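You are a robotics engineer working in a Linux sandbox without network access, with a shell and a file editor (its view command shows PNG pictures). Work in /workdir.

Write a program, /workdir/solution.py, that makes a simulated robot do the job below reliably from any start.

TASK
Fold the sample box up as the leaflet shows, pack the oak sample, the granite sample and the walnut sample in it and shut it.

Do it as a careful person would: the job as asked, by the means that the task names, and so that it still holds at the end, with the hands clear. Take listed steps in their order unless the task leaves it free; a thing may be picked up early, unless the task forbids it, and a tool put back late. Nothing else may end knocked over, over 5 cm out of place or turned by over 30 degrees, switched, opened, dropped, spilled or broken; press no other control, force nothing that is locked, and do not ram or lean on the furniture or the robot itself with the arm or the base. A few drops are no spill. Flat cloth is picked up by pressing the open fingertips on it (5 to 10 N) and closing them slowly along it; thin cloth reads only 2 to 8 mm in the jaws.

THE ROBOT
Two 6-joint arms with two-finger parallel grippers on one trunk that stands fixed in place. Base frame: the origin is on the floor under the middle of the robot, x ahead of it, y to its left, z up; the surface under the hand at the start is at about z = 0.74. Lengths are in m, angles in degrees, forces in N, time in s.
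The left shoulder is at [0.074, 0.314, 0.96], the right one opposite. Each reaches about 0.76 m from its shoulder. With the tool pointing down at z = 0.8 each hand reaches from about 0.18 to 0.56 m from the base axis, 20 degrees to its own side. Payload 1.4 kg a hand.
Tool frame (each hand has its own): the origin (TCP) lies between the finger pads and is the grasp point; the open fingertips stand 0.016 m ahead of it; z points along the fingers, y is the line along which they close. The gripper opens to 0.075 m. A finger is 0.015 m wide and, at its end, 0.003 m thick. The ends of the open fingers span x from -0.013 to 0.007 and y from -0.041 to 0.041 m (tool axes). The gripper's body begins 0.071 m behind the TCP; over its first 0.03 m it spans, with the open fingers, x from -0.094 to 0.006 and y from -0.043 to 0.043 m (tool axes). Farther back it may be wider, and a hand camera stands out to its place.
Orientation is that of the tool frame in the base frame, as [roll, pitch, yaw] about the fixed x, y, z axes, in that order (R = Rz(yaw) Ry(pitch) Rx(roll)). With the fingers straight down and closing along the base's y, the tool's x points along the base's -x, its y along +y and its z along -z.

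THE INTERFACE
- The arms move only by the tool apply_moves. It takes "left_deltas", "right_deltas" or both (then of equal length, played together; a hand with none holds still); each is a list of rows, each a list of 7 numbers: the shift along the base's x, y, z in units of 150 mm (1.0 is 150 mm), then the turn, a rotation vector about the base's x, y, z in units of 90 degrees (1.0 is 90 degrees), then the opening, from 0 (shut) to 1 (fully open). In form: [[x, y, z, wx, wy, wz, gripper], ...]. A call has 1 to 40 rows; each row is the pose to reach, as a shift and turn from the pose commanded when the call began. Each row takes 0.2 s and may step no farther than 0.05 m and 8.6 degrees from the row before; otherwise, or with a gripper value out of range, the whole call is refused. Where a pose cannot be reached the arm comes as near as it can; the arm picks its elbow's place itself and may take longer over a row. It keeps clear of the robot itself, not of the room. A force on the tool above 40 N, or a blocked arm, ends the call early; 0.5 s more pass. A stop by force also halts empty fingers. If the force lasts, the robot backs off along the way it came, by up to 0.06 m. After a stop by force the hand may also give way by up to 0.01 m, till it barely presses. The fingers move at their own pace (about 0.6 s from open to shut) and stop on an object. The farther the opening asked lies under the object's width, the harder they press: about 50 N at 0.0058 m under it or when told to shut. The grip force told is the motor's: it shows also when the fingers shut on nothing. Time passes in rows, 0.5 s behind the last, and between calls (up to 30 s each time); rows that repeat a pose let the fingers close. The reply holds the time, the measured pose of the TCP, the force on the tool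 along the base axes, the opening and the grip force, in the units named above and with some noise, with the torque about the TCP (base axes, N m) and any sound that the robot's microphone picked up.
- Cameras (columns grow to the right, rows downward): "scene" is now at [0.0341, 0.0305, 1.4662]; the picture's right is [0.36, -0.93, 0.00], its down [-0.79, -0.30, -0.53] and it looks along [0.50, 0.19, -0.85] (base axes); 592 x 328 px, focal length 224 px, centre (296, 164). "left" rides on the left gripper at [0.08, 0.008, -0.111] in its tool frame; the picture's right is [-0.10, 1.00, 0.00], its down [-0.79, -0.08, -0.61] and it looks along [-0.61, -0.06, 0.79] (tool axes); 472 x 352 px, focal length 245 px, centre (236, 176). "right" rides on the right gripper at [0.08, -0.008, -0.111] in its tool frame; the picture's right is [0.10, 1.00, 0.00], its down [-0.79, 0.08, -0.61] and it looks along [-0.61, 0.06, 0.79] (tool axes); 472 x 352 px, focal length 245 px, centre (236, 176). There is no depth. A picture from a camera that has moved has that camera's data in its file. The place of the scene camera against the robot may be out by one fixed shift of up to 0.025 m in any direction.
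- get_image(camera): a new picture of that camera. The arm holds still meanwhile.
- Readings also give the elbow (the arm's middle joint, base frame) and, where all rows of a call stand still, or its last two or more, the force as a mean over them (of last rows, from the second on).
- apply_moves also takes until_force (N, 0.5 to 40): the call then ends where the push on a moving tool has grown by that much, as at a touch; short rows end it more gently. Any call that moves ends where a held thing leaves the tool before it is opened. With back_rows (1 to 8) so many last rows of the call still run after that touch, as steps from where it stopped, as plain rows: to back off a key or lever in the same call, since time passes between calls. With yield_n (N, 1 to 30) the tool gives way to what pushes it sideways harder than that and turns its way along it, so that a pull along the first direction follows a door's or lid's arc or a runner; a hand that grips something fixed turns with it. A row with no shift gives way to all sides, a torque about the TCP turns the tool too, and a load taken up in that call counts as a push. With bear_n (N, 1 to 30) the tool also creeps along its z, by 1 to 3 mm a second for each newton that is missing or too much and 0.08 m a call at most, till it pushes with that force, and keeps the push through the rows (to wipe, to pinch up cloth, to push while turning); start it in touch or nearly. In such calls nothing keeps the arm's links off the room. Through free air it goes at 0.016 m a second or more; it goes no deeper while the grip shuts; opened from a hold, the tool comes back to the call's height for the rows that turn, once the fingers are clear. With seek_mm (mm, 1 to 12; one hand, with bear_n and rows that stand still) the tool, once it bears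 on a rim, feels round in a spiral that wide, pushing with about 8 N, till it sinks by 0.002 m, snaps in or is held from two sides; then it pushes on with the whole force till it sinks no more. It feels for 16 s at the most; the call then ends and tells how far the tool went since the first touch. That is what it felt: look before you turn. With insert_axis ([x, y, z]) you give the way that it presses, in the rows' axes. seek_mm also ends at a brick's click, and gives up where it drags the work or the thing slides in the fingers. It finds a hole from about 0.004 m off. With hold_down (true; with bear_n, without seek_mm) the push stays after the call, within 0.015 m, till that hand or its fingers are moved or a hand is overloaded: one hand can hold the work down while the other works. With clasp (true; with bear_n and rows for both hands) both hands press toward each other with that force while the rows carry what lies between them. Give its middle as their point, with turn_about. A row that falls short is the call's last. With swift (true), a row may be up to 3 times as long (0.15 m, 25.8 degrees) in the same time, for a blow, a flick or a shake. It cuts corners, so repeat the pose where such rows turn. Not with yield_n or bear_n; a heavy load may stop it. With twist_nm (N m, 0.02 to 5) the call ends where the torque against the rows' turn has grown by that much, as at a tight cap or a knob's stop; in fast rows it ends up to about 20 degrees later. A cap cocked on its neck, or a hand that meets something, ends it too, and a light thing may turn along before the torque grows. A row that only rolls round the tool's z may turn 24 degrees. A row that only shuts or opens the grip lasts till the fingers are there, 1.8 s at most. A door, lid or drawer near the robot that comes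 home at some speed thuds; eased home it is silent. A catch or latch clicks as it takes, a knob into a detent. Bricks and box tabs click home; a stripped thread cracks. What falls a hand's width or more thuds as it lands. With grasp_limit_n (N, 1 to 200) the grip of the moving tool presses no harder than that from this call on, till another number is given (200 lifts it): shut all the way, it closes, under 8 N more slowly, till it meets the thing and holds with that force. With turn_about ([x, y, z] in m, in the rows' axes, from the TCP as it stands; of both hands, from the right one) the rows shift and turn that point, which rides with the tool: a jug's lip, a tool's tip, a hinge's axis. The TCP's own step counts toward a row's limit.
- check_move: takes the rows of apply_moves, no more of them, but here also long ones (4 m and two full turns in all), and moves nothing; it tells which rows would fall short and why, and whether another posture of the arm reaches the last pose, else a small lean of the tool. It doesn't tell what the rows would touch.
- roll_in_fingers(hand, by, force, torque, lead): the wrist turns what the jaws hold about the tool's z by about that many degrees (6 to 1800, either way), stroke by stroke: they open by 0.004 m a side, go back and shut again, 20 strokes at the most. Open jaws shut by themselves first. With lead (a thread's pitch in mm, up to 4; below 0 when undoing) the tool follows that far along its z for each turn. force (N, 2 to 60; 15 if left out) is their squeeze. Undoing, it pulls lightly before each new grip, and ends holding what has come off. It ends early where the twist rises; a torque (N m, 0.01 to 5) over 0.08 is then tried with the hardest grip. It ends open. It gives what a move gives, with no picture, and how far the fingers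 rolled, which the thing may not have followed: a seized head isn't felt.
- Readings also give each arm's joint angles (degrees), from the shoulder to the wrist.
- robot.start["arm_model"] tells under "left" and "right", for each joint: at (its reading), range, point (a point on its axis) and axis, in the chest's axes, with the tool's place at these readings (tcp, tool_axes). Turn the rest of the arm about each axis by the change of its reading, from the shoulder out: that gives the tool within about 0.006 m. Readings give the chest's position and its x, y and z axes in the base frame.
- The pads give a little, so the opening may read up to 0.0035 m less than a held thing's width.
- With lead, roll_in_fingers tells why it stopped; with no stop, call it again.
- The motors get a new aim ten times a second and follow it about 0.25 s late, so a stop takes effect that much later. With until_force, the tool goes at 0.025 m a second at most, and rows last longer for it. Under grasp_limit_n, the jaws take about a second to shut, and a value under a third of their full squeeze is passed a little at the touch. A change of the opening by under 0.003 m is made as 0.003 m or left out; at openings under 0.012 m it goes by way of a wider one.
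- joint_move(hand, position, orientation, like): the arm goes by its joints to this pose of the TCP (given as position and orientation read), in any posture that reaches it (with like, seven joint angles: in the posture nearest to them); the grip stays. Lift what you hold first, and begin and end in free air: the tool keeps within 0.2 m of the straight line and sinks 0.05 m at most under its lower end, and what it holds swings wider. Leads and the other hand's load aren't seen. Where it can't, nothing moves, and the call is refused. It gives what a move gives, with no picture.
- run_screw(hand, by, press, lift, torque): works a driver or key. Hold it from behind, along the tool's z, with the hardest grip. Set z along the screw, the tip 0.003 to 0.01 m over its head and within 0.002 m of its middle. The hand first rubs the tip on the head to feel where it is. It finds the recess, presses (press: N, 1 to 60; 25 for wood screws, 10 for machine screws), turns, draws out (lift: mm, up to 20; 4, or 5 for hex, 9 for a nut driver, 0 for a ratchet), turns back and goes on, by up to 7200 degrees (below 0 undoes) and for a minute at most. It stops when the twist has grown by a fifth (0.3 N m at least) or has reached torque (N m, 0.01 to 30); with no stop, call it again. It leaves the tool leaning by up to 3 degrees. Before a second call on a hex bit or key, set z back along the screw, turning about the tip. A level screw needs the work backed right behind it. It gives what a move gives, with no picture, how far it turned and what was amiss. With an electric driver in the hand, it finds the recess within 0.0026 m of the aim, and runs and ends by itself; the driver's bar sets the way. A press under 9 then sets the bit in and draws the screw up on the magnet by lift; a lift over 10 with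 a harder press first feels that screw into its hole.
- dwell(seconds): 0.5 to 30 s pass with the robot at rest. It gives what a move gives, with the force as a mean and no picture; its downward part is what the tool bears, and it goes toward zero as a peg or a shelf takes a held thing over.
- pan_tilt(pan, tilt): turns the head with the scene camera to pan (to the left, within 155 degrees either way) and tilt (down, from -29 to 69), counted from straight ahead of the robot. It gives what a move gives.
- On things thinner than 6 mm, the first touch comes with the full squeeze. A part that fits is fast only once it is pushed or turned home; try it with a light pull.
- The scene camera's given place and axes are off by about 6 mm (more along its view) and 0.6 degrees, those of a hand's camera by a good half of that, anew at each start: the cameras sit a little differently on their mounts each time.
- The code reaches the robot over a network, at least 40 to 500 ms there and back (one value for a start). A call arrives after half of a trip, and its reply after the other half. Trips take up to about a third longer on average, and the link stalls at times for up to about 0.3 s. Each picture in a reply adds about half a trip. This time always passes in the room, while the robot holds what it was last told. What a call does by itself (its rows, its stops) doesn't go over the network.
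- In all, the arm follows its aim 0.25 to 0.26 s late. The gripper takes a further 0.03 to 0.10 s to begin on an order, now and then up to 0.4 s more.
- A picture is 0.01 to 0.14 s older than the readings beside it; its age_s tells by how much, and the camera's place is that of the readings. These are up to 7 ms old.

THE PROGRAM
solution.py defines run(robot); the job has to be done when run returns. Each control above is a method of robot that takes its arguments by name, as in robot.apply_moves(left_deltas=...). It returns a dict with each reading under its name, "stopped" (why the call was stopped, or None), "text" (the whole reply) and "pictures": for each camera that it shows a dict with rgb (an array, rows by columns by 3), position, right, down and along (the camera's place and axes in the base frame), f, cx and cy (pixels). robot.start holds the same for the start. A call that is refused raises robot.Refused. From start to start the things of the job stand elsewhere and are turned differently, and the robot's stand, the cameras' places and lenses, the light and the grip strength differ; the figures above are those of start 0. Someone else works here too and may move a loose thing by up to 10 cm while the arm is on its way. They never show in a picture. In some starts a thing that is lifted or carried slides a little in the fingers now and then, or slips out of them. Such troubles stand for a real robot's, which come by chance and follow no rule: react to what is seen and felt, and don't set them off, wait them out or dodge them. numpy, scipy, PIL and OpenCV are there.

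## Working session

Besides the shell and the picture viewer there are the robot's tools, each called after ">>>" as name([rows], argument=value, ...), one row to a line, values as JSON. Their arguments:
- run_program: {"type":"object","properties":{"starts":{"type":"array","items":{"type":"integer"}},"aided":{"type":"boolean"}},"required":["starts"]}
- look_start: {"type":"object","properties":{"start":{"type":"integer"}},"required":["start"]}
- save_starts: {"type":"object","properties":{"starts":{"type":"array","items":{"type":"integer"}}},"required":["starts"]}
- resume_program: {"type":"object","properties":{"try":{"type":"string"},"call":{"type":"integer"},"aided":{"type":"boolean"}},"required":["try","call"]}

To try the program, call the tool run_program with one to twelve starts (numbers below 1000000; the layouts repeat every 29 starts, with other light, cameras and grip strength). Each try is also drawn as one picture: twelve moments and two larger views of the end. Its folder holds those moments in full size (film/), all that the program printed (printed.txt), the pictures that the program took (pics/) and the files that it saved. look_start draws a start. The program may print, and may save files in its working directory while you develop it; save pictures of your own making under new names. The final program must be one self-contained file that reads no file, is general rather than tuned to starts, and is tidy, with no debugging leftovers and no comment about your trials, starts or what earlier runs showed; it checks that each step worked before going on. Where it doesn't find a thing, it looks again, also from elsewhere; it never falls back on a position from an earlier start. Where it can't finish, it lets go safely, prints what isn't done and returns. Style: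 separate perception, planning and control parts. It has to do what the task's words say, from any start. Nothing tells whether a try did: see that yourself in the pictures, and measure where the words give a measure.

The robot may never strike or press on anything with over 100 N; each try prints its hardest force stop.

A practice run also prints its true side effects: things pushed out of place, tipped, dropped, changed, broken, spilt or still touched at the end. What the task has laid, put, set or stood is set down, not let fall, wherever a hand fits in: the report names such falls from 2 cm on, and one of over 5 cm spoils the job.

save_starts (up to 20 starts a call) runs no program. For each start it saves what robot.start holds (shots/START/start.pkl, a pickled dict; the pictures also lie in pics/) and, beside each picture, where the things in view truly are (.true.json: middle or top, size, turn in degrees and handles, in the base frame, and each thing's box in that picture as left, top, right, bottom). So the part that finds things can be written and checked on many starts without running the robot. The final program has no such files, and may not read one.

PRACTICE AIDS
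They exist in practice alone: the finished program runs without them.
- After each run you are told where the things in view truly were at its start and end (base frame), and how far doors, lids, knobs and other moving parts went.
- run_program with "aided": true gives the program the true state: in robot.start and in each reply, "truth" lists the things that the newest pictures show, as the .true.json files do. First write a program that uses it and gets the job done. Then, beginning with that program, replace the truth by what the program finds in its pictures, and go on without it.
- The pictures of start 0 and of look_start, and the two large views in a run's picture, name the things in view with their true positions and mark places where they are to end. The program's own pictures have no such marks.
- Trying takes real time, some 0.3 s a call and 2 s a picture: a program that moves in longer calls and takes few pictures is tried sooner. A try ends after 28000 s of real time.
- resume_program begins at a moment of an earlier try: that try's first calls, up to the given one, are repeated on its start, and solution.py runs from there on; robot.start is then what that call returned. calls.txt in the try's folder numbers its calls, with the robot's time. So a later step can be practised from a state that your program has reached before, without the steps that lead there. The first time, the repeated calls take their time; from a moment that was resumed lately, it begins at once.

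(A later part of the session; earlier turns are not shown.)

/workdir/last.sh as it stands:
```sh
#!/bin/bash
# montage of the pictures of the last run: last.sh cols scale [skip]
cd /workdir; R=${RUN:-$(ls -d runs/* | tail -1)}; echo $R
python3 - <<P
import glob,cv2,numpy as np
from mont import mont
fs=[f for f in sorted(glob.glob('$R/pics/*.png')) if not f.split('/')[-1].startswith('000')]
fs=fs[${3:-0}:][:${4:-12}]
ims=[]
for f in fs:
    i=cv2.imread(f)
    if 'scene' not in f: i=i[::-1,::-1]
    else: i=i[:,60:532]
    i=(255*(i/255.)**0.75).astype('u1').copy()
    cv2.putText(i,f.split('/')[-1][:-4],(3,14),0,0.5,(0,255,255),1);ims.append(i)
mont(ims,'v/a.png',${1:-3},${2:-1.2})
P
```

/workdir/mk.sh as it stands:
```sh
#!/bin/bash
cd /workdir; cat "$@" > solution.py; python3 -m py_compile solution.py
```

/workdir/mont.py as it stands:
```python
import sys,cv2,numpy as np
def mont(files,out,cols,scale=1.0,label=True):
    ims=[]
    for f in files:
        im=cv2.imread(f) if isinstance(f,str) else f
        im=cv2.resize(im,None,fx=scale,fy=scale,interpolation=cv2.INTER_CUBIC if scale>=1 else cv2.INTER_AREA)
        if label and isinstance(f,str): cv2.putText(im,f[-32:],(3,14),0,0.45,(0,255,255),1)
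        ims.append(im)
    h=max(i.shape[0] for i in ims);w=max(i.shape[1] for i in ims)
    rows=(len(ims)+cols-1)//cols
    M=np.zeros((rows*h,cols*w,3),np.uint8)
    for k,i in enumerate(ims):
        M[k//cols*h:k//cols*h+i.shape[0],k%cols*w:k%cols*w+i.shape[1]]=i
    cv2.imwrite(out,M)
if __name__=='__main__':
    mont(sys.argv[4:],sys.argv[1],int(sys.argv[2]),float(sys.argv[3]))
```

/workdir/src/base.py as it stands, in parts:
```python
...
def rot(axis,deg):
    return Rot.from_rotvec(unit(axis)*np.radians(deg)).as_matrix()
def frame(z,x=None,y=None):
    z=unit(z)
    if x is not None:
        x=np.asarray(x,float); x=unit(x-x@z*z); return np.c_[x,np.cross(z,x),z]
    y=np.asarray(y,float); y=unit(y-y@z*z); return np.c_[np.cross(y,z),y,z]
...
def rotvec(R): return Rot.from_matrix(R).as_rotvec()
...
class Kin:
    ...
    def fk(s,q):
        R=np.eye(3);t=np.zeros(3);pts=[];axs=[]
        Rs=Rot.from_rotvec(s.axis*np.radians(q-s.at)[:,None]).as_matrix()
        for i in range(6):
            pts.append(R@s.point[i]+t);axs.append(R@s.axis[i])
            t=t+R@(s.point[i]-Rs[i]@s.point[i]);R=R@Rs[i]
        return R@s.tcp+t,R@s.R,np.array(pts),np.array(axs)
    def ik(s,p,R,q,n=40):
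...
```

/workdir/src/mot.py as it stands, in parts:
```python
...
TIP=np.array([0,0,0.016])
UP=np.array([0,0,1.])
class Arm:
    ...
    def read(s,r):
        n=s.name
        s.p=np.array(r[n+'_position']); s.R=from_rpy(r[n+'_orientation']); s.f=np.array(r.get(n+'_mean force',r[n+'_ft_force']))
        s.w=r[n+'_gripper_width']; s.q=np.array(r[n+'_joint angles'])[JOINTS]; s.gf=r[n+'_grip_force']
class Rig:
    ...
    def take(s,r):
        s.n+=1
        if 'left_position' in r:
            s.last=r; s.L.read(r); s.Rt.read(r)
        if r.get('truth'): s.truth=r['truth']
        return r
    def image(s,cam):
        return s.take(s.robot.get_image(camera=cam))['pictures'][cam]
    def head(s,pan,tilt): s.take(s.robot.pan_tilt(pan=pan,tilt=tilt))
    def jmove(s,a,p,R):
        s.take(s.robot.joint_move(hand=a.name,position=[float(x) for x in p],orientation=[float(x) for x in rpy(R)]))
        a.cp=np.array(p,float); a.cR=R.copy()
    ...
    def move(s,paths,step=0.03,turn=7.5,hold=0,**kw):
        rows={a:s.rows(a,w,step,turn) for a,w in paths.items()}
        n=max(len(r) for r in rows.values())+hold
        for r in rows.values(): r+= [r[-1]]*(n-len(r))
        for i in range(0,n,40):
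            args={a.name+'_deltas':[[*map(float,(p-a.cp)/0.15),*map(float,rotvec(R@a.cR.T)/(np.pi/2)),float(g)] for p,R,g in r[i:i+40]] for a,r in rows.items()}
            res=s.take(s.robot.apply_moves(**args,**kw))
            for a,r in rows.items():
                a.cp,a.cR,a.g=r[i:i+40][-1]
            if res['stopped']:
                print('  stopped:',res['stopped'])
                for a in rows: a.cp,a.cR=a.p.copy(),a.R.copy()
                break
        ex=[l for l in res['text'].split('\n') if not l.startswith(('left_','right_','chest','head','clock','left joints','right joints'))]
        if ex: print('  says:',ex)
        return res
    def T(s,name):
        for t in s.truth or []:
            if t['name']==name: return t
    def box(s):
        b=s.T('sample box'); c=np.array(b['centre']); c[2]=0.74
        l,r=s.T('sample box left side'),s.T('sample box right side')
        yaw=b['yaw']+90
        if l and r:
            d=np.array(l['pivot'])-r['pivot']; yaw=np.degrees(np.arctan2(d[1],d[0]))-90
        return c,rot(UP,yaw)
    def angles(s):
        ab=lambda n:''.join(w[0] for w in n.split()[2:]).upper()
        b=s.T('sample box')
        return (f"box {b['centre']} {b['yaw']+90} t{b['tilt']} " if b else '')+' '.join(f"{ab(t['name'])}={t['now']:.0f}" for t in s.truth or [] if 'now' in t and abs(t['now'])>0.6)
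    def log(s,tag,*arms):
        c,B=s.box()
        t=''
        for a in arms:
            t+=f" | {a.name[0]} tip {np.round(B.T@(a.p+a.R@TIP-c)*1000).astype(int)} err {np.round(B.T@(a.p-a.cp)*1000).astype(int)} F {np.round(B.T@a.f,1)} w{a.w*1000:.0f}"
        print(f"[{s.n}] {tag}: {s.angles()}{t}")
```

```bash
cd /workdir && python3 - <<'E'
s=open('src/mot.py').read()
s=s.replace("s.gf=r[n+'_grip_force']","s.gf=r[n+'_grip_force']; s.t=np.array(r[n+'_wrist_torque']); s.f1=np.array(r[n+'_ft_force'])")
s=s.replace("        ex=[l for l","        for a in (s.L,s.Rt): DATA.append(dict(a=a.name,cp=a.cp.copy(),cR=a.cR.copy(),p=a.p,R=a.R,q=a.q,f=a.f1,t=a.t))\n        pickle.dump(DATA,open('data.pkl','wb'))\n        ex=[l for l")
s=s.replace("UP=np.array([0,0,1.])","UP=np.array([0,0,1.]);D=-UP;DATA=[]\ndef tp(P,R,off=(0,0,0.016)): return P-R@np.array(off)")
open('src/mot.py','w').write(s)
E
cat > exp/e10.py <<'E'
def run(robot):
    g=Rig(robot);L,Rr=g.L,g.Rt
    g.head(-25,55);g.image('scene')
    c,B=g.box(); u,v=B[:,0],B[:,1]
    W=lambda a,b,h: c+B@np.array([a,b,h])/1000
    RL=frame([0.3,-0.5,-0.85],x=[-0.5,0.8,0])
    off=(0,-0.0375,0.016)
    RR=rot(u,14)@frame(D,x=-u)
    g.move({L:[(L.cp,L.cR,0)]})
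    g.jmove(Rr,tp(W(0,-170,60),RR,off),RR)
    g.jmove(L,tp(W(0,118,80),RL),RL)
    g.move({L:[(tp(W(0,118,10),RL),RL),(tp(W(-10,135,-50),RL),RL)]},hold=2,step=0.01); g.log('L',L)
    c,B=g.box(); u,v=B[:,0],B[:,1]
    g.move({Rr:[(tp(W(0,-170,-10),RR,off),RR),(tp(W(0,-112,-10),RR,off),RR)]},hold=2,step=0.01); g.log('push',Rr)
    p0=Rr.cp+[0,0,0.012];piv=W(0,101.5,1.5)
    arc=lambda A:[(piv+rot(u,-a)@(p0-piv),rot(u,-a)@RR) for a in A]
    g.move({Rr:arc(range(0,66,5))},hold=1); g.log('up',Rr,L)
    g.image('scene')
    g.move({Rr:arc(range(65,24,-5))},hold=1); g.log('back',Rr,L)
    g.move({Rr:[(Rr.cp+rot(u,-25)@v*-0.07,Rr.cR)]},hold=1); g.log('off',Rr,L)
    g.image('scene');g.image('right');g.image('left')
E
./mk.sh src/base.py src/mot.py exp/e10.py
```

```text
(no output)
```

>>> run_program(starts=[15], aided=true)

```text
start 15: the program ran to its end; ended at 25 s after 14 calls; force stops 0; side effects: sample box left side is still touched; picture: runs/018_start15/film.png
truly, at the start (base frame, m): sample box middle [0.41, -0.218, 0.741], turned -98.0 degrees; oak sample middle [0.559, 0.187, 0.758], turned -172.0 degrees; sample box inside top [0.411, -0.219, 0.743], turned -98.0 degrees; granite sample middle [0.574, 0.081, 0.758], turned -172.0 degrees; walnut sample middle [0.588, -0.024, 0.758], turned -172.0 degrees; sample box wall top middle [0.281, -0.202, 0.741], turned to -0.0 degrees (shut 90.0, open 0.0); sample box front wall middle [0.309, -0.205, 0.741], turned to -0.0 degrees (shut 90.0, open 0.0); sample box left front ear middle [0.324, -0.08, 0.741], turned to -0.0 degrees (shut 90.0, open 0.0); sample box inner wall middle [0.254, -0.198, 0.741], turned to -0.0 degrees (shut 90.0, open 0.0); sample box left side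 middle [0.426, -0.093, 0.741], turned to 0.0 degrees (shut 90.0, open 0.0); sample box right front ear middle [0.291, -0.33, 0.741], turned to -0.0 degrees (shut 90.0, open 0.0); sample box right side middle [0.393, -0.343, 0.741], turned to 0.0 degrees (shut 90.0, open 0.0); sample box back wall middle [0.51, -0.232, 0.741], turned to -0.0 degrees (shut 90.0, open 0.0); sample box left back ear middle [0.526, -0.107, 0.741], turned to 0.0 degrees (shut 90.0, open 0.0); orange work t-shirt middle [0.337, 0.123, 0.751], its own corners (two of the hem, then the upper outer ends) [[0.292, 0.28, 0.749], [0.384, 0.28, 0.75], [0.437, 0.178, 0.75], [0.236, 0.178, 0.75]], the middle of its top edge [0.337, 0.306, 0.742], 28% lying open; sample box right back ear middle [0.493, -0.356, 0.741], turned to 0.0 degrees (shut 90.0, open 0.0)
truly, at the end (base frame, m): sample box middle [0.43, -0.232, 0.747], turned -97.0 degrees; sample box inside top [0.432, -0.232, 0.749], turned -97.0 degrees; granite sample middle [0.574, 0.081, 0.758], turned -172.0 degrees; walnut sample middle [0.588, -0.024, 0.758], turned -172.0 degrees; sample box left side middle [0.446, -0.107, 0.741], turned to 3.2 degrees (shut 90.0, open 0.0); sample box right side middle [0.415, -0.357, 0.755], turned to 1.3 degrees (shut 90.0, open 0.0); sample box left front ear middle [0.344, -0.095, 0.742], turned to 0.1 degrees (shut 90.0, open 0.0); sample box left back ear middle [0.546, -0.12, 0.742], turned to 0.1 degrees (shut 90.0, open 0.0); sample box right front ear middle [0.313, -0.344, 0.755], turned to 0.0 degrees (shut 90.0, open 0.0); sample box right back ear middle [0.515, -0.37, 0.755], turned to 0.0 degrees (shut 90.0, open 0.0); sample box front wall middle [0.33, -0.22, 0.748], turned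 to 0.9 degrees (shut 90.0, open 0.0); sample box back wall middle [0.531, -0.245, 0.747], turned to 0.1 degrees (shut 90.0, open 0.0); sample box wall top middle [0.302, -0.216, 0.748], turned to -0.0 degrees (shut 90.0, open 0.0); sample box inner wall middle [0.275, -0.213, 0.749], turned to -0.0 degrees (shut 90.0, open 0.0); sample box left lid wing middle [0.643, -0.142, 0.742], turned to 2.3 degrees (shut 90.0, open 0.0); sample board middle [0.574, 0.081, 0.744], turned -172.0 degrees
truly, parts that move: sample box wall top turns from 90 (shut) to 0 (open) degrees: -0 at the start, -0 to -0 on the way, -0 at the end; sample box front wall turns from 90 (shut) to 0 (open) degrees: -0 at the start, -0 to 1.1 on the way, 0.9 at the end; sample box left front ear turns from 90 (shut) to 0 (open) degrees: -0 at the start, -0 to 0.1 on the way, 0.1 at the end; sample box inner wall turns from 90 (shut) to 0 (open) degrees: -0 at the start, -0 to -0 on the way, -0 at the end; sample box left side turns from 90 (shut) to 0 (open) degrees: 0 at the start, 0 to 44.7 on the way, 3.2 at the end; sample box right front ear turns from 90 (shut) to 0 (open) degrees: -0 at the start, -0 to -0 on the way, 0 at the end; sample box right side turns from 90 (shut) to 0 (open) degrees: 0 at the start, 0 to 8.3 on the way, 1.3 at the end; sample box back wall turns from 90 (shut) to 0 (open) degrees: -0 at the start, -0 to 14.1 on the way, 0.1 at the end
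[6] L: box [0.423, -0.233, 0.741] -9.0 t0  | l tip [  1 118   8] err [ 28 -28  57] F [-3.3  2.3 14.6] w0
[7] push: box [0.423, -0.233, 0.742] -9.0 t0  | r tip [  -1 -111    3] err [  0 -33   5] F [ 3.1 -7.6  4.7] w75
  says: ['right hand out of reach, approached as far as the arm can: row 11 (row 11: joint 4 at its end (1 is at the shoulder); short by 0.006 m and 2.0 degrees)']
[8] up: box [0.434, -0.202, 0.814] -7.0 t45 LS=45 RS=8 FW=1 BW=14 | r tip [ -6 -71 158] err [  1 -76  -6] F [-11.4 -12.2   0.8] w75 | l tip [ 0 87  9] err [ 30 -28  57] F [-2.9  3.1 12.5] w0
[10] back: box [0.43, -0.232, 0.747] -7.0 t3 LS=3 RS=1 FW=1 LLW=2 | r tip [  -8 -101   67] err [  1 -48 -18] F [0.9 0.7 2.4] w75 | l tip [  1 117   8] err [ 30 -28  57] F [-4.4  2.6 13.4] w0
[11] off: box [0.43, -0.232, 0.747] -7.0 t3 LS=3 RS=1 FW=1 LLW=2 | r tip [ -18 -163   84] err [ -6 -47 -31] F [ 2.1  0.1 -3.3] w75 | l tip [  1 117   8] err [ 30 -28  57] F [-4.3  3.1 14.5] w0
```

```bash
cd /workdir && ./last.sh 2 1.2 1; ls runs/018_start15
```

```text
runs/018_start15
calls.txt
data.pkl
film
film.png
pics
printed.txt
solution.py
```

View /workdir/v/a.png

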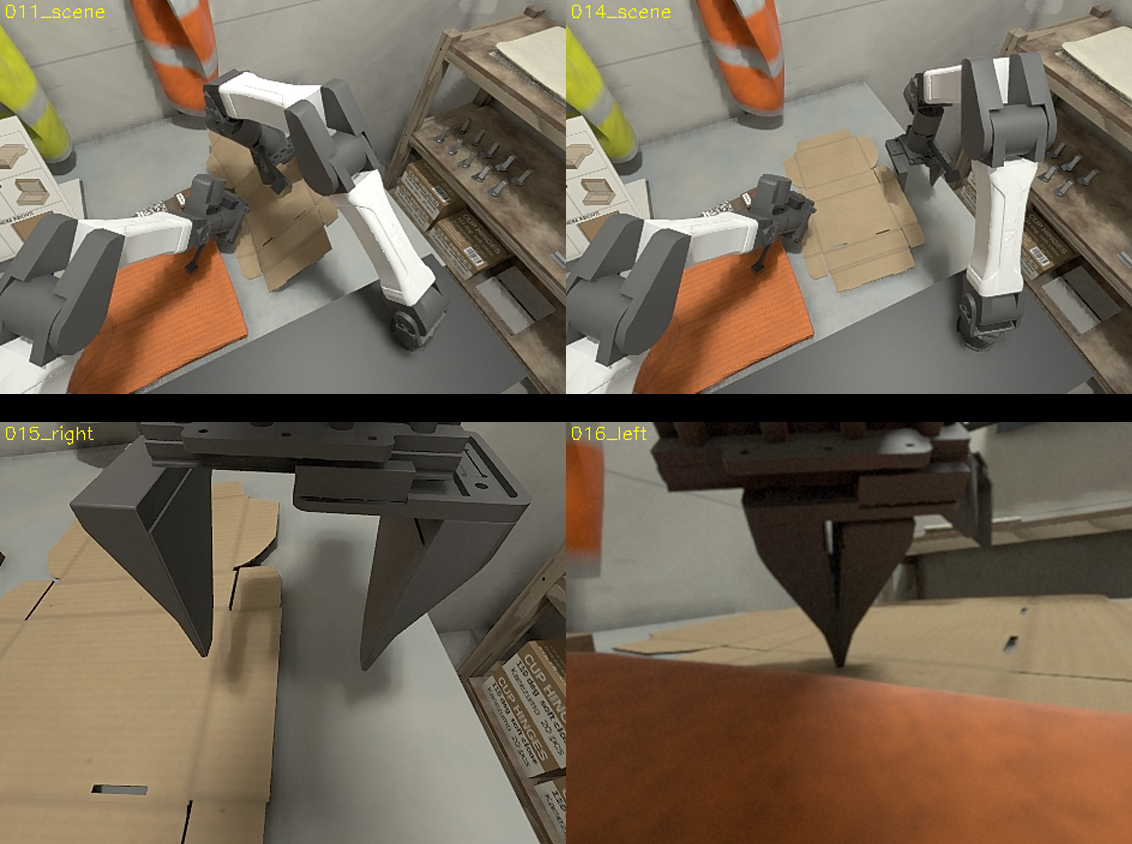

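```bash
cd /workdir && cat runs/018_start15/calls.txt; cat > exp/e11.py <<'E'
def run(robot):
    g=Rig(robot);L,Rr=g.L,g.Rt;L.g=0
    g.move({L:[(L.cp+[0,0,0.1],L.cR)]},hold=2); g.log('free',L)
    g.take(robot.dwell(seconds=3)); g.log('end')
E
./mk.sh src/base.py src/mot.py exp/e11.py
cat > v/stiff.py <<'E'
exec(open('/workdir/src/base.py').read())
import sys,glob
st=pickle.load(open('/workdir/shots/4/start.pkl','rb'))
K={n:Kin(st['arm_model'][n]) for n in ('left','right')}
X=[];Y=[]
for f in sys.argv[1:]:
  for d in pickle.load(open(f,'rb')):
    k=K[d['a']]
    q,e0=k.ik(d['p'],d['R'],d['q']);qc,e=k.ik(d['cp'],d['cR'],q)
    if e>1e-3: continue
    p,R,pts,axs=k.fk(q)
    J=np.r_[np.cross(axs,p-pts).T,axs.T]
    tau=-J.T@np.r_[d['f'],d['t']]
    X.append(np.radians(qc-q));Y.append(tau)
    if len(sys.argv)<3: print(d['a'],np.round(qc-q,1),np.round(tau,2))
X=np.array(X);Y=np.array(Y)
for j in range(6):
    k=X[:,j]@Y[:,j]/(X[:,j]@X[:,j]);print(j,k,np.std(Y[:,j]-k*X[:,j]),np.std(Y[:,j]))
E
python3 v/stiff.py runs/018_start15/data.pkl
```

```text
1 1.5 s pan_tilt
2 1.9 s get_image
3 3.6 s apply_moves
4 5.2 s joint_move
5 7.2 s joint_move
6 11.4 s apply_moves
7 15.5 s apply_moves
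8 18.6 s apply_moves
9 19.0 s get_image
10 22.0 s apply_moves
11 23.7 s apply_moves
12 24.0 s get_image
13 24.6 s get_image
14 25.1 s get_image
left [-0.1  0.1 -0.1  0.1 -0.1  0. ] [ 0.16  0.4   0.42  0.12 -0.15  0.09]
right [0. 0. 0. 0. 0. 0.] [ 0.05 -0.01  0.18  0.21  0.02 -0.07]
left [-0.3  4.7  2.   2.   1.  -0.4] [-0.36  6.55  2.8   0.73  0.3  -0.13]
right [-0.1  0.7  0.5 -0.2 -0.8 -0.5] [ 0.35  0.55  0.23 -0.14 -0.17  0.  ]
left [-0.3  4.7  1.9  2.2  1.  -0.4] [-0.43  6.55  2.86  0.78  0.3  -0.16]
right [ 2.   0.7  0.9 -2.2 -7.1  1.6] [ 2.79  1.61  1.56  0.44 -1.58  0.33]
left [-0.   4.6  2.   2.4  1.1 -0.4] [ 0.26  5.78  2.5   0.69  0.16 -0.06]
left [ 0.1  4.6  1.9  2.6  1.2 -0.3] [-0.42  6.13  2.53  0.68  0.41 -0.17]
right [13.4  2.3 -7.4  8.9 15.4 14. ] [-0.18  0.87  0.71  0.07  0.1  -0.1 ]
left [ 0.1  4.6  1.9  2.6  1.2 -0.3] [-0.2   6.65  2.77  0.75  0.34 -0.13]
right [13.7 -2.6 -3.   4.9 15.7 14. ] [-0.07 -0.78  0.16  0.71 -0.06 -0.05]
0 0.34018210464490284 0.866449498406045 0.8640999698693207
1 72.80486564407545 1.0296466390514705 2.994257521187923
2 15.23567834880615 0.8980282797351543 1.1339541036354674
3 4.89360352629709 0.37873580170167676 0.3186675683894595
4 1.4303803259358443 0.4853047467522424 0.5239088841159862
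5 -0.203837519282182 0.13746512822023388 0.1368296694950994
```

>>> resume_program(try="runs/018_start15", call=14, aided=true)

```text
start 15: the program ran to its end; ended at 31 s after 2 calls; force stops 0; side effects: none; picture: runs/019_start15/film.png
truly, at the start (base frame, m): sample box middle [0.41, -0.218, 0.741], turned -98.0 degrees; oak sample middle [0.559, 0.187, 0.758], turned -172.0 degrees; sample box inside top [0.411, -0.219, 0.743], turned -98.0 degrees; granite sample middle [0.574, 0.081, 0.758], turned -172.0 degrees; walnut sample middle [0.588, -0.024, 0.758], turned -172.0 degrees; sample box wall top middle [0.281, -0.202, 0.741], turned to -0.0 degrees (shut 90.0, open 0.0); sample box front wall middle [0.309, -0.205, 0.741], turned to -0.0 degrees (shut 90.0, open 0.0); sample box left front ear middle [0.324, -0.08, 0.741], turned to -0.0 degrees (shut 90.0, open 0.0); sample box inner wall middle [0.254, -0.198, 0.741], turned to -0.0 degrees (shut 90.0, open 0.0); sample box left side middle [0.426, -0.093, 0.741], turned to 0.0 degrees (shut 90.0, open 0.0); sample box right front ear middle [0.291, -0.33, 0.741], turned to -0.0 degrees (shut 90.0, open 0.0); sample box right side middle [0.393, -0.343, 0.741], turned to 0.0 degrees (shut 90.0, open 0.0); sample box back wall middle [0.51, -0.232, 0.741], turned to -0.0 degrees (shut 90.0, open 0.0); sample box left back ear middle [0.526, -0.107, 0.741], turned to 0.0 degrees (shut 90.0, open 0.0); orange work t-shirt middle [0.337, 0.123, 0.751], its own corners (two of the hem, then the upper outer ends) [[0.292, 0.28, 0.749], [0.384, 0.28, 0.75], [0.437, 0.178, 0.75], [0.236, 0.178, 0.75]], the middle of its top edge [0.337, 0.306, 0.742], 28% lying open;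 sample box right back ear middle [0.493, -0.356, 0.741], turned to 0.0 degrees (shut 90.0, open 0.0)
truly, at the end (base frame, m): sample box middle [0.425, -0.219, 0.742], turned -94.0 degrees; sample box inside top [0.426, -0.219, 0.743], turned -94.0 degrees; walnut sample middle [0.588, -0.024, 0.758], turned -172.0 degrees; sample box left side middle [0.433, -0.094, 0.746], turned to 11.2 degrees (shut 90.0, open 0.0); sample box left front ear middle [0.331, -0.087, 0.746], turned to 0.1 degrees (shut 90.0, open 0.0); sample box right side middle [0.416, -0.345, 0.742], turned to 1.2 degrees (shut 90.0, open 0.0); sample box left back ear middle [0.534, -0.101, 0.746], turned to 0.1 degrees (shut 90.0, open 0.0); sample box right front ear middle [0.314, -0.338, 0.742], turned to -0.0 degrees (shut 90.0, open 0.0); sample box right back ear middle [0.517, -0.352, 0.742], turned to 0.0 degrees (shut 90.0, open 0.0); sample box front wall middle [0.324, -0.212, 0.742], turned to 0.6 degrees (shut 90.0, open 0.0); sample box wall top middle [0.296, -0.211, 0.742], turned to -0.0 degrees (shut 90.0, open 0.0); sample box back wall middle [0.526, -0.226, 0.742], turned to -0.0 degrees (shut 90.0, open 0.0); sample box inner wall middle [0.269, -0.209, 0.742], turned to -0.0 degrees (shut 90.0, open 0.0); orange work t-shirt middle [0.337, 0.123, 0.751], its own corners (two of the hem, then the upper outer ends) [[0.292, 0.28, 0.749], [0.384, 0.28, 0.75], [0.437, 0.178, 0.75], [0.236, 0.178, 0.75]], the middle of its top edge [0.337, 0.306, 0.742], 28% lying open; sample box left lid wing middle [0.632, -0.118, 0.742], turned to 1.4 degrees (shut 90.0, open 0.0); sample box right lid wing middle [0.617, -0.349, 0.742], turned to 0.0 degrees (shut 90.0, open 0.0)
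truly, parts that move: sample box wall top turns from 90 (shut) to 0 (open) degrees: -0 at the start, -0 to -0 on the way, -0 at the end; sample box front wall turns from 90 (shut) to 0 (open) degrees: -0 at the start, -0 to 1.1 on the way, 0.6 at the end; sample box left front ear turns from 90 (shut) to 0 (open) degrees: -0 at the start, -0 to 0.1 on the way, 0.1 at the end; sample box inner wall turns from 90 (shut) to 0 (open) degrees: -0 at the start, -0 to -0 on the way, -0 at the end; sample box left side turns from 90 (shut) to 0 (open) degrees: 0 at the start, 0 to 44.7 on the way, 11.2 at the end; sample box right front ear turns from 90 (shut) to 0 (open) degrees: -0 at the start, -0 to -0 on the way, -0 at the end; sample box right side turns from 90 (shut) to 0 (open) degrees: 0 at the start, 0 to 8.3 on the way, 1.2 at the end; sample box back wall turns from 90 (shut) to 0 (open) degrees: -0 at the start, -0 to 14.1 on the way, -0 at the end
[1] free: box [0.425, -0.219, 0.742] -4.0 t0 LS=11 RS=1 | l tip [-19 136  40] err [-31  31 -67] F [ 1.2 -0.7 -2.7] w0
[2] end: box [0.425, -0.219, 0.742] -4.0 t0 LS=11 RS=1
```

```bash
cd /workdir && cat > exp/e12.py <<'E'
def run(robot):
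    g=Rig(robot);L,Rr=g.L,g.Rt;L.g=0
    g.image('scene')
    c,B=g.box(); u,v=B[:,0],B[:,1]
    W=lambda a,b,h: c+B@np.array([a,b,h])/1000
    off=(0,-0.0375,0.016)
    RR=rot(u,55)@rot(v,-20)@frame(D,x=-u)
    g.jmove(Rr,tp(W(-15,-185,50),RR,off),RR)
    g.move({Rr:[(tp(W(-15,-175,-3),RR,off),RR),(tp(W(-5,-115,-3),RR,off),RR)]},hold=2,step=0.01); g.log('in',Rr)
    g.image('right')
    g.move({Rr:[(tp(W(-5,-115,0),RR,(0,-0.0375*k,0.016)),RR,k) for k in (.85,.7,.55,.4,.25,.1,0)]},hold=3,step=0.02); g.log('shut',Rr)
    g.image('right')
    g.move({L:[(L.cp+[0,0,0.07],L.cR),(L.cp+[-0.1,0.15,0.15],L.cR)]}); g.log('free',Rr)
    c,B=g.box(); u,v=B[:,0],B[:,1]
    piv=W(0,-101.5,1.5);p0=Rr.p.copy();R0=Rr.cR
    for a in (0,15,30,45,60,75,90,75,60,45,30):
        Q=rot(u,-a)
        g.move({Rr:[(piv+Q@(p0-piv)+[0,0,-0.015],Q@R0)]},turn=5,hold=2)
        print(a+35,g.angles(),np.round(B.T@Rr.f,1)[1:],'tq',(B.T@g.last['right_wrist_torque'])[0].round(2),'lag',np.degrees(B.T@rotvec(Rr.R@Rr.cR.T)).round(1),Rr.w)
        if a==90: g.image('right');g.image('scene')
    g.move({Rr:[(Rr.cp+[0,0,0.015],Rr.cR,0.7)]},hold=3); g.log('open',Rr)
    g.move({Rr:[(Rr.cp+[0,0,0.1],Rr.cR,0.7)]},hold=3); g.log('open',Rr)
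    g.image('right');g.image('scene');g.log('end')
E
./mk.sh src/base.py src/mot.py exp/e12.py
```

```text
(no output)
```

>>> resume_program(try="runs/018_start15", call=11, aided=true)

```text
start 15: the program ran to its end; ended at 63 s after 24 calls; force stops 0; side effects: none; picture: runs/020_start15/film.png
truly, at the start (base frame, m): sample box middle [0.41, -0.218, 0.741], turned -98.0 degrees; oak sample middle [0.559, 0.187, 0.758], turned -172.0 degrees; sample box inside top [0.411, -0.219, 0.743], turned -98.0 degrees; granite sample middle [0.574, 0.081, 0.758], turned -172.0 degrees; walnut sample middle [0.588, -0.024, 0.758], turned -172.0 degrees; sample box wall top middle [0.281, -0.202, 0.741], turned to -0.0 degrees (shut 90.0, open 0.0); sample box front wall middle [0.309, -0.205, 0.741], turned to -0.0 degrees (shut 90.0, open 0.0); sample box left front ear middle [0.324, -0.08, 0.741], turned to -0.0 degrees (shut 90.0, open 0.0); sample box inner wall middle [0.254, -0.198, 0.741], turned to -0.0 degrees (shut 90.0, open 0.0); sample box left side middle [0.426, -0.093, 0.741], turned to 0.0 degrees (shut 90.0, open 0.0); sample box right front ear middle [0.291, -0.33, 0.741], turned to -0.0 degrees (shut 90.0, open 0.0); sample box right side middle [0.393, -0.343, 0.741], turned to 0.0 degrees (shut 90.0, open 0.0); sample box back wall middle [0.51, -0.232, 0.741], turned to -0.0 degrees (shut 90.0, open 0.0); sample box left back ear middle [0.526, -0.107, 0.741], turned to 0.0 degrees (shut 90.0, open 0.0); orange work t-shirt middle [0.337, 0.123, 0.751], its own corners (two of the hem, then the upper outer ends) [[0.292, 0.28, 0.749], [0.384, 0.28, 0.75], [0.437, 0.178, 0.75], [0.236, 0.178, 0.75]], the middle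 of its top edge [0.337, 0.306, 0.742], 28% lying open; sample box right back ear middle [0.493, -0.356, 0.741], turned to 0.0 degrees (shut 90.0, open 0.0)
truly, at the end (base frame, m): sample box middle [0.442, -0.224, 0.742], turned -98.0 degrees; oak sample middle [0.559, 0.187, 0.758], turned -172.0 degrees; sample box inside top [0.444, -0.224, 0.743], turned -98.0 degrees; granite sample middle [0.574, 0.081, 0.758], turned -172.0 degrees; walnut sample middle [0.588, -0.024, 0.758], turned -172.0 degrees; sample box right side middle [0.426, -0.335, 0.764], turned to 63.9 degrees (shut 90.0, open 0.0); orange work t-shirt middle [0.337, 0.123, 0.751], its own corners (two of the hem, then the upper outer ends) [[0.292, 0.28, 0.749], [0.384, 0.28, 0.75], [0.437, 0.178, 0.75], [0.236, 0.178, 0.75]], the middle of its top edge [0.337, 0.306, 0.742], 28% lying open; sample box right front ear middle [0.325, -0.321, 0.763], turned to -0.8 degrees (shut 90.0, open 0.0); sample box right back ear middle [0.526, -0.35, 0.763], turned to 0.0 degrees (shut 90.0, open 0.0); sample box front wall middle [0.342, -0.209, 0.742], turned to 0.9 degrees (shut 90.0, open 0.0); sample box wall top middle [0.314, -0.205, 0.742], turned to 0.2 degrees (shut 90.0, open 0.0); sample box left front ear middle [0.359, -0.085, 0.747], turned to 1.0 degrees (shut 90.0, open 0.0); sample box back wall middle [0.542, -0.239, 0.742], turned to -0.0 degrees (shut 90.0, open 0.0); sample box inner wall middle [0.287, -0.202, 0.743], turned to -0.1 degrees (shut 90.0, open 0.0); sample box left side middle [0.46, -0.1, 0.747], turned to 12.3 degrees (shut 90.0, open 0.0); sample box right lid wing middle [0.624, -0.367, 0.742], turned to 0.0 degrees (shut 90.0, open 0.0)
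truly, parts that move: sample box wall top turns from 90 (shut) to 0 (open) degrees: -0 at the start, -0 to 0.2 on the way, 0.2 at the end; sample box front wall turns from 90 (shut) to 0 (open) degrees: -0 at the start, -0 to 1.8 on the way, 0.9 at the end; sample box left front ear turns from 90 (shut) to 0 (open) degrees: -0 at the start, -0 to 1 on the way, 1 at the end; sample box inner wall turns from 90 (shut) to 0 (open) degrees: -0 at the start, -0.1 to -0 on the way, -0.1 at the end; sample box left side turns from 90 (shut) to 0 (open) degrees: 0 at the start, 0 to 44.7 on the way, 12.3 at the end; sample box right front ear turns from 90 (shut) to 0 (open) degrees: -0 at the start, -0.8 to -0 on the way, -0.8 at the end; sample box right side turns from 90 (shut) to 0 (open) degrees: 0 at the start, 0 to 115.1 on the way, 63.9 at the end; sample box back wall turns from 90 (shut) to 0 (open) degrees: -0 at the start, -1.4 to 14.1 on the way, -0 at the end
[3] in: box [0.43, -0.232, 0.748] -7.0 t3 LS=3 RS=1 FW=1 | r tip [   7 -113   35] err [ 11 -19   8] F [-1.3 -7.8  6.1] w75
[5] shut: box [0.431, -0.233, 0.746] -7.0 t3 RS=30 LS=3 FW=1 LLW=2 | r tip [  -5 -106   12] err [ 1  8 11] F [-3.2  4.7  4. ] w3
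[7] free: box [0.43, -0.232, 0.746] -7.0 t3 RS=30 FW=1 | r tip [  -4 -106   13] err [ 1  8 12] F [-1.9  3.   3.3] w3
35 box [0.433, -0.231, 0.745] -8.0 t2 RS=31 FW=1 [-2.5  1.8] tq 0.4 lag [ 3.2 -0.9 -0.1] 0.0034
50 box [0.435, -0.226, 0.744] -8.0 t1 RS=46 FW=1 [-3.3  0.1] tq 0.5 lag [ 4.3 -0.6 -0.2] 0.0038
65 box [0.436, -0.225, 0.742] -8.0 t1 RS=64 FW=1 LS=11 [-3.1  1.3] tq 0.43 lag [ 3.2 -0.4 -0. ] 0.0042
80 box [0.436, -0.224, 0.741] -8.0 t0 RS=80 FW=1 LS=11 [-2.6  4.1] tq 0.34 lag [ 2.7 -0.3 -0. ] 0.0043
95 box [0.437, -0.224, 0.742] -9.0 t0 RS=94 FW=1 LS=11 [-1.2  6.5] tq 0.28 lag [ 1.3 -0.5  0.6] 0.0023
110 box [0.437, -0.224, 0.743] -9.0 t1 RS=107 FW=1 BW=-1 LS=11 [-3.2  9.1] tq 0.73 lag [ 1.7 -0.1  0.6] 0.0022
125 box [0.444, -0.208, 0.743] -7.0 t1 RS=114 FW=2 BW=-1 LFE=1 LS=12 [-4.5 15.7] tq 2.25 lag [6.9 0.1 1.3] 0.0034
110 box [0.445, -0.211, 0.744] -8.0 t2 RS=109 RFE=-1 FW=2 BW=-1 LFE=1 LS=12 [5.3 8.7] tq 0.14 lag [ 1.3 -1.2  1.5] 0.0022
95 box [0.447, -0.214, 0.742] -9.0 t1 RS=93 RFE=-1 FW=1 BW=-1 LFE=1 LS=12 [2.7 5.7] tq 0.13 lag [ 1.7 -1.4  0.4] 0.0022
80 box [0.445, -0.221, 0.742] -10.0 t0 RS=79 RFE=-1 FW=1 LFE=1 LS=12 [1.3 4. ] tq 0.03 lag [ 0.8 -1.7 -0.1] 0.0022
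65 box [0.442, -0.224, 0.742] -8.0 t0 RS=64 RFE=-1 FW=1 LFE=1 LS=12 [1.9 3.8] tq 0.03 lag [ 0.6 -2.4  0.7] 0.0022
[21] open: box [0.442, -0.224, 0.742] -8.0 t0 RS=64 RFE=-1 FW=1 LFE=1 LS=12 | r tip [ -7 -99  16] err [ 5 11  3] F [ 0.8  2.2 -1.4] w52
[22] open: box [0.442, -0.224, 0.742] -8.0 t0 RS=64 RFE=-1 FW=1 LFE=1 LS=12 | r tip [ -16 -107  108] err [-3  3 -5] F [ 1.1  0.4 -2.1] w53
[24] end: box [0.442, -0.224, 0.742] -8.0 t0 RS=64 RFE=-1 FW=1 LFE=1 LS=12
```

```bash
cd /workdir && ./last.sh 3 1 1
```

```text
runs/020_start15
```

View /workdir/v/a.png

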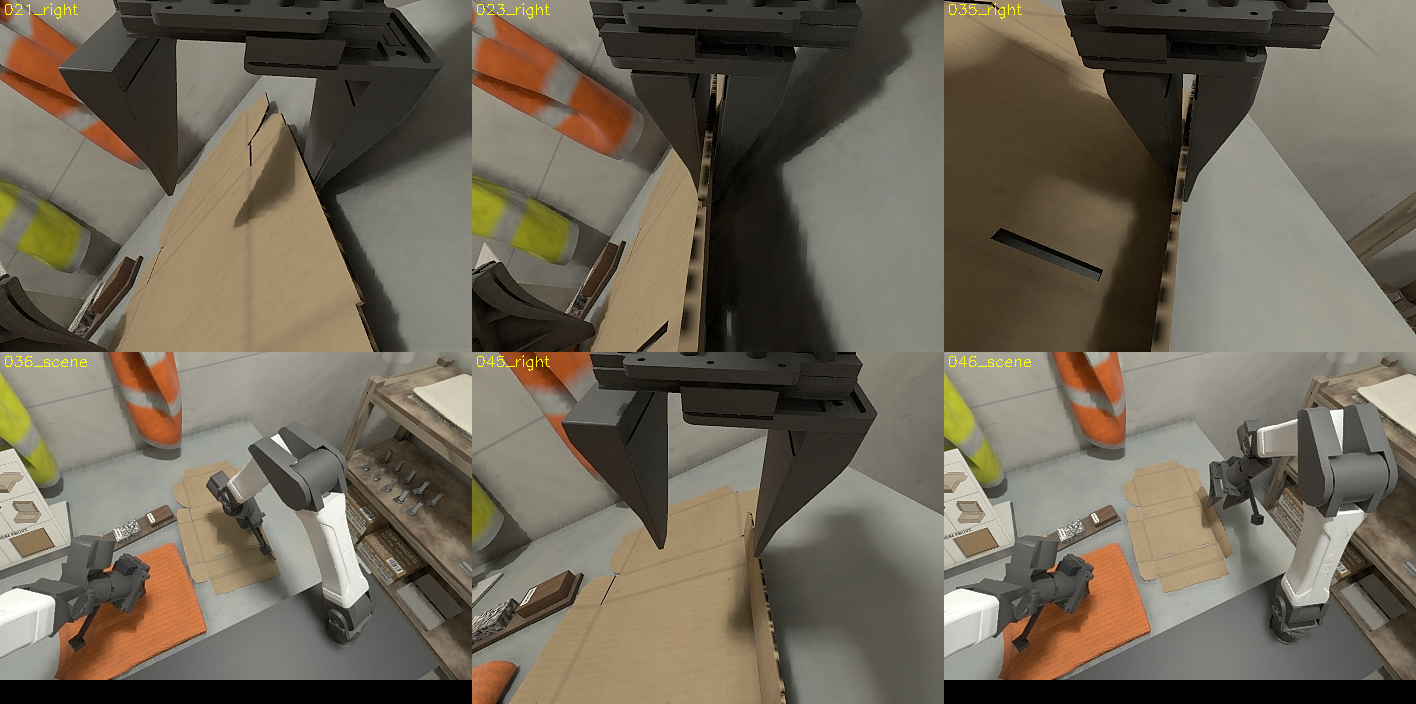

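```bash
cd /workdir && sed -n 1,12p runs/020_start15/calls.txt; cat > exp/e13.py <<'E'
def run(robot):
    g=Rig(robot);L,Rr=g.L,g.Rt;L.g=0;Rr.g=0
    g.image('scene')
    c,B=g.box(); u,v=B[:,0],B[:,1]
    W=lambda a,b,h: c+B@np.array([a,b,h])/1000
    piv=W(0,-101.5,1.5);R0=rot(u,55)@rot(v,-20)@frame(D,x=-u)
    p0=Rr.p.copy()+(0.008*rot(u,-35)@-v)
    P=lambda a,dz=-0.015:(piv+rot(u,35-a)@(p0-piv)+[0,0,dz],rot(u,35-a)@R0)
    cur=35
    for a in (60,90,105,112,112,125):
        g.move({Rr:[P(x) for x in np.linspace(cur,a,6)]},turn=5,hold=2)
        print('fold',a,g.angles(),np.round(B.T@Rr.f,1)[1:],'tq',(B.T@Rr.t)[0].round(2))
        cur=a-35
        g.move({Rr:[(*P(a,0),0.3),(*P(cur,0.002),0.7)]},hold=3)
        print('   free',g.angles())
        if a==125: break
        g.move({Rr:[(*P(cur,0),0.0)]},hold=4)
    g.move({Rr:[(Rr.cp+[0,0,0.1],Rr.cR,0.7)]},hold=3); g.log('open',Rr)
    for i in range(3): g.take(robot.dwell(seconds=30)); g.log('end')
E
./mk.sh src/base.py src/mot.py exp/e13.py
```

```text
1 1.5 s pan_tilt
2 1.9 s get_image
3 3.6 s apply_moves
4 5.2 s joint_move
5 7.2 s joint_move
6 11.4 s apply_moves
7 15.5 s apply_moves
8 18.6 s apply_moves
9 19.0 s get_image
10 22.0 s apply_moves
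11 23.7 s apply_moves
12 24.0 s get_image
```

```bash
cd /workdir && sed -n 12,24p runs/020_start15/calls.txt
```

```text
12 24.0 s get_image
13 25.6 s joint_move
14 29.4 s apply_moves
15 29.9 s get_image
16 33.0 s apply_moves
17 33.4 s get_image
18 36.5 s apply_moves
19 38.0 s apply_moves
20 39.8 s apply_moves
21 41.8 s apply_moves
22 43.7 s apply_moves
23 45.6 s apply_moves
24 47.4 s apply_moves
```

>>> resume_program(try="runs/020_start15", call=18, aided=true)

```text
start 15: the program ran to its end; ended at 178 s after 22 calls; force stops 1, the hardest at 54 N; side effects: none; picture: runs/021_start15/film.png
truly, at the start (base frame, m): sample box middle [0.41, -0.218, 0.741], turned -98.0 degrees; oak sample middle [0.559, 0.187, 0.758], turned -172.0 degrees; sample box inside top [0.411, -0.219, 0.743], turned -98.0 degrees; granite sample middle [0.574, 0.081, 0.758], turned -172.0 degrees; walnut sample middle [0.588, -0.024, 0.758], turned -172.0 degrees; sample box wall top middle [0.281, -0.202, 0.741], turned to -0.0 degrees (shut 90.0, open 0.0); sample box front wall middle [0.309, -0.205, 0.741], turned to -0.0 degrees (shut 90.0, open 0.0); sample box left front ear middle [0.324, -0.08, 0.741], turned to -0.0 degrees (shut 90.0, open 0.0); sample box inner wall middle [0.254, -0.198, 0.741], turned to -0.0 degrees (shut 90.0, open 0.0); sample box left side middle [0.426, -0.093, 0.741], turned to 0.0 degrees (shut 90.0, open 0.0); sample box right front ear middle [0.291, -0.33, 0.741], turned to -0.0 degrees (shut 90.0, open 0.0); sample box right side middle [0.393, -0.343, 0.741], turned to 0.0 degrees (shut 90.0, open 0.0); sample box back wall middle [0.51, -0.232, 0.741], turned to -0.0 degrees (shut 90.0, open 0.0);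 sample box left back ear middle [0.526, -0.107, 0.741], turned to 0.0 degrees (shut 90.0, open 0.0); orange work t-shirt middle [0.337, 0.123, 0.751], its own corners (two of the hem, then the upper outer ends) [[0.292, 0.28, 0.749], [0.384, 0.28, 0.75], [0.437, 0.178, 0.75], [0.236, 0.178, 0.75]], the middle of its top edge [0.337, 0.306, 0.742], 28% lying open; sample box right back ear middle [0.493, -0.356, 0.741], turned to 0.0 degrees (shut 90.0, open 0.0)
truly, at the end (base frame, m): sample box middle [0.466, -0.224, 0.742], turned -101.0 degrees; sample box inside top [0.467, -0.224, 0.743], turned -101.0 degrees; granite sample middle [0.574, 0.082, 0.758], turned -172.0 degrees; walnut sample middle [0.589, -0.023, 0.758], turned -172.0 degrees; orange work t-shirt middle [0.337, 0.123, 0.751], its own corners (two of the hem, then the upper outer ends) [[0.292, 0.28, 0.749], [0.384, 0.28, 0.75], [0.437, 0.178, 0.75], [0.236, 0.178, 0.75]], the middle of its top edge [0.337, 0.306, 0.742], 28% lying open; sample box right side middle [0.445, -0.333, 0.764], turned to 66.6 degrees (shut 90.0, open 0.0); sample box right front ear middle [0.345, -0.314, 0.764], turned to -0.2 degrees (shut 90.0, open 0.0); sample box right back ear middle [0.544, -0.351, 0.764], turned to 0.0 degrees (shut 90.0, open 0.0); sample box front wall middle [0.366, -0.205, 0.742], turned to 0.4 degrees (shut 90.0, open 0.0); sample box wall top middle [0.339, -0.2, 0.742], turned to 0.0 degrees (shut 90.0, open 0.0); sample box left front ear middle [0.388, -0.081, 0.746], turned to -0.0 degrees (shut 90.0, open 0.0); sample box inner wall middle [0.312, -0.195, 0.742], turned to 0.0 degrees (shut 90.0, open 0.0); sample box back wall middle [0.565, -0.242, 0.741], turned to -0.0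 degrees (shut 90.0, open 0.0); sample box left side middle [0.489, -0.1, 0.746], turned to 11.2 degrees (shut 90.0, open 0.0); sample box right lid wing middle [0.642, -0.374, 0.742], turned to 0.1 degrees (shut 90.0, open 0.0); sample board middle [0.574, 0.082, 0.744], turned -172.0 degrees
truly, parts that move: sample box wall top turns from 90 (shut) to 0 (open) degrees: -0 at the start, -0 to -0 on the way, 0 at the end; sample box front wall turns from 90 (shut) to 0 (open) degrees: -0 at the start, -0 to 1 on the way, 0.4 at the end; sample box left front ear turns from 90 (shut) to 0 (open) degrees: -0 at the start, -0 to 0.1 on the way, -0 at the end; sample box inner wall turns from 90 (shut) to 0 (open) degrees: -0 at the start, -0 to -0 on the way, 0 at the end; sample box left side turns from 90 (shut) to 0 (open) degrees: 0 at the start, 0 to 11.2 on the way, 11.2 at the end; sample box right front ear turns from 90 (shut) to 0 (open) degrees: -0 at the start, -0.2 to -0 on the way, -0.2 at the end; sample box right side turns from 90 (shut) to 0 (open) degrees: 0 at the start, 0 to 127.4 on the way, 66.6 at the end; sample box back wall turns from 90 (shut) to 0 (open) degrees: -0 at the start, -0.7 to 0.2 on the way, -0 at the end
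fold 60 box [0.432, -0.233, 0.743] -8.0 t1 RS=59 FW=1 LS=10 [-3.7  3.2] tq 0.48
   free box [0.441, -0.206, 0.742] -10.0 t0 RS=28 FW=1 LS=11
fold 90 box [0.452, -0.202, 0.741] -13.0 t0 RS=83 LS=11 [ 0.4 32.3] tq 0.53
  stopped: stopped in row 2 (right hand): the force on the tool passed its limit at 54 N (the readings are from after the stop); the commanded pose is now the measured one
  says: ['stops so far: 1, the hardest at 54 N', 'stopped in row 2 (right hand): the force on the tool passed its limit at 54 N (the readings are from after the stop); the commanded pose is now the measured one']
   free box [0.454, -0.2, 0.741] -12.0 t0 RS=35 LS=11
  says: ['stops so far: 1, the hardest at 54 N']
  says: ['stops so far: 1, the hardest at 54 N']
fold 105 box [0.448, -0.209, 0.741] -9.0 t0 RS=101 LS=11 [ 2.6 20.5] tq 0.2
  says: ['stops so far: 1, the hardest at 54 N']
   free box [0.449, -0.201, 0.742] -10.0 t0 RS=49 LS=11
  says: ['stops so far: 1, the hardest at 54 N']
  says: ['stops so far: 1, the hardest at 54 N']
fold 112 box [0.459, -0.22, 0.742] -9.0 t0 RS=110 LS=11 [ 4.3 18.9] tq 0.09
  says: ['stops so far: 1, the hardest at 54 N']
   free box [0.46, -0.207, 0.742] -11.0 t0 RS=55 LS=11
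  says: ['stops so far: 1, the hardest at 54 N']
  says: ['stops so far: 1, the hardest at 54 N']
fold 112 box [0.462, -0.222, 0.741] -9.0 t0 RS=111 LS=11 [ 2.6 16. ] tq 0.08
  says: ['stops so far: 1, the hardest at 54 N']
   free box [0.464, -0.21, 0.742] -11.0 t0 RS=59 LS=11
  says: ['stops so far: 1, the hardest at 54 N']
  says: ['stops so far: 1, the hardest at 54 N']
fold 125 box [0.466, -0.238, 0.742] -8.0 t0 RS=127 BW=-1 LS=11 [-0.5 10.8] tq 0.06
  says: ['stops so far: 1, the hardest at 54 N']
   free box [0.466, -0.224, 0.742] -11.0 t0 RS=67 LS=11
  says: ['stops so far: 1, the hardest at 54 N']
[19] open: box [0.466, -0.224, 0.742] -11.0 t0 RS=67 LS=11 | r tip [ -37 -109  117] err [-4  1 -4] F [ 0.4  0.7 -2.7] w53
[20] end: box [0.466, -0.224, 0.742] -11.0 t0 RS=67 LS=11
[21] end: box [0.466, -0.224, 0.742] -11.0 t0 RS=67 LS=11
[22] end: box [0.466, -0.224, 0.742] -11.0 t0 RS=67 LS=11
```

```bash
cd /workdir && sed -i "s/'clock','left joints'/'clock','stops so far','stopped in','left joints'/" src/mot.py && cat > exp/e14.py <<'E'
def run(robot):
    g=Rig(robot);L,Rr=g.L,g.Rt;L.g=0;Rr.g=0
    g.image('scene')
    c,B=g.box(); u,v=B[:,0],B[:,1]
    W=lambda a,b,h: c+B@np.array([a,b,h])/1000
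    R0=rot(u,55)@rot(v,-20)@frame(D,x=-u)
    def P(a,dz=-0.012,r=22):
        R=rot(u,35-a)@R0
        return (tp(W(-10,-101.5,1.5)+rot(u,-a)@-v*r/1000,R)+[0,0,dz],R)
    g.move({Rr:[(Rr.cp,Rr.cR,0.15),(*P(35,0.002,28),0.15),(*P(35,0.002,28),0)]},hold=3);g.log('re',Rr)
    cur=35
    for a,t in ((90,0),(90,30),(90,30),(130,0),(145,0),(160,0),(160,20)):
        g.move({Rr:[P(x,r=28) for x in np.linspace(cur,a,6)]},turn=8,hold=1)
        if t: g.take(robot.dwell(seconds=t))
        print('fold',a,t,g.angles(),np.round(B.T@Rr.f,1)[1:],'tq',(B.T@Rr.t)[0].round(2),Rr.w)
        if a==160 and t==0: g.image('right');g.image('scene')
        cur=a*0.55-5
        g.move({Rr:[P((a+cur)/2,0.002,28),(*P(cur,0.004,28),0.4)]},hold=3)
        print('   free',g.angles())
        if a==160 and t: break
        c,B=g.box(); u,v=B[:,0],B[:,1];cur=g.T('sample box right side')['now']
        g.move({Rr:[(*P(cur,0.002,28),0.4),(*P(cur,0.002,28),0.0)]},hold=3)
    g.move({Rr:[(Rr.cp+[0,0,0.1],Rr.cR,0.7)]},hold=3); g.log('open',Rr)
E
./mk.sh src/base.py src/mot.py exp/e14.py
```

```text
(no output)
```

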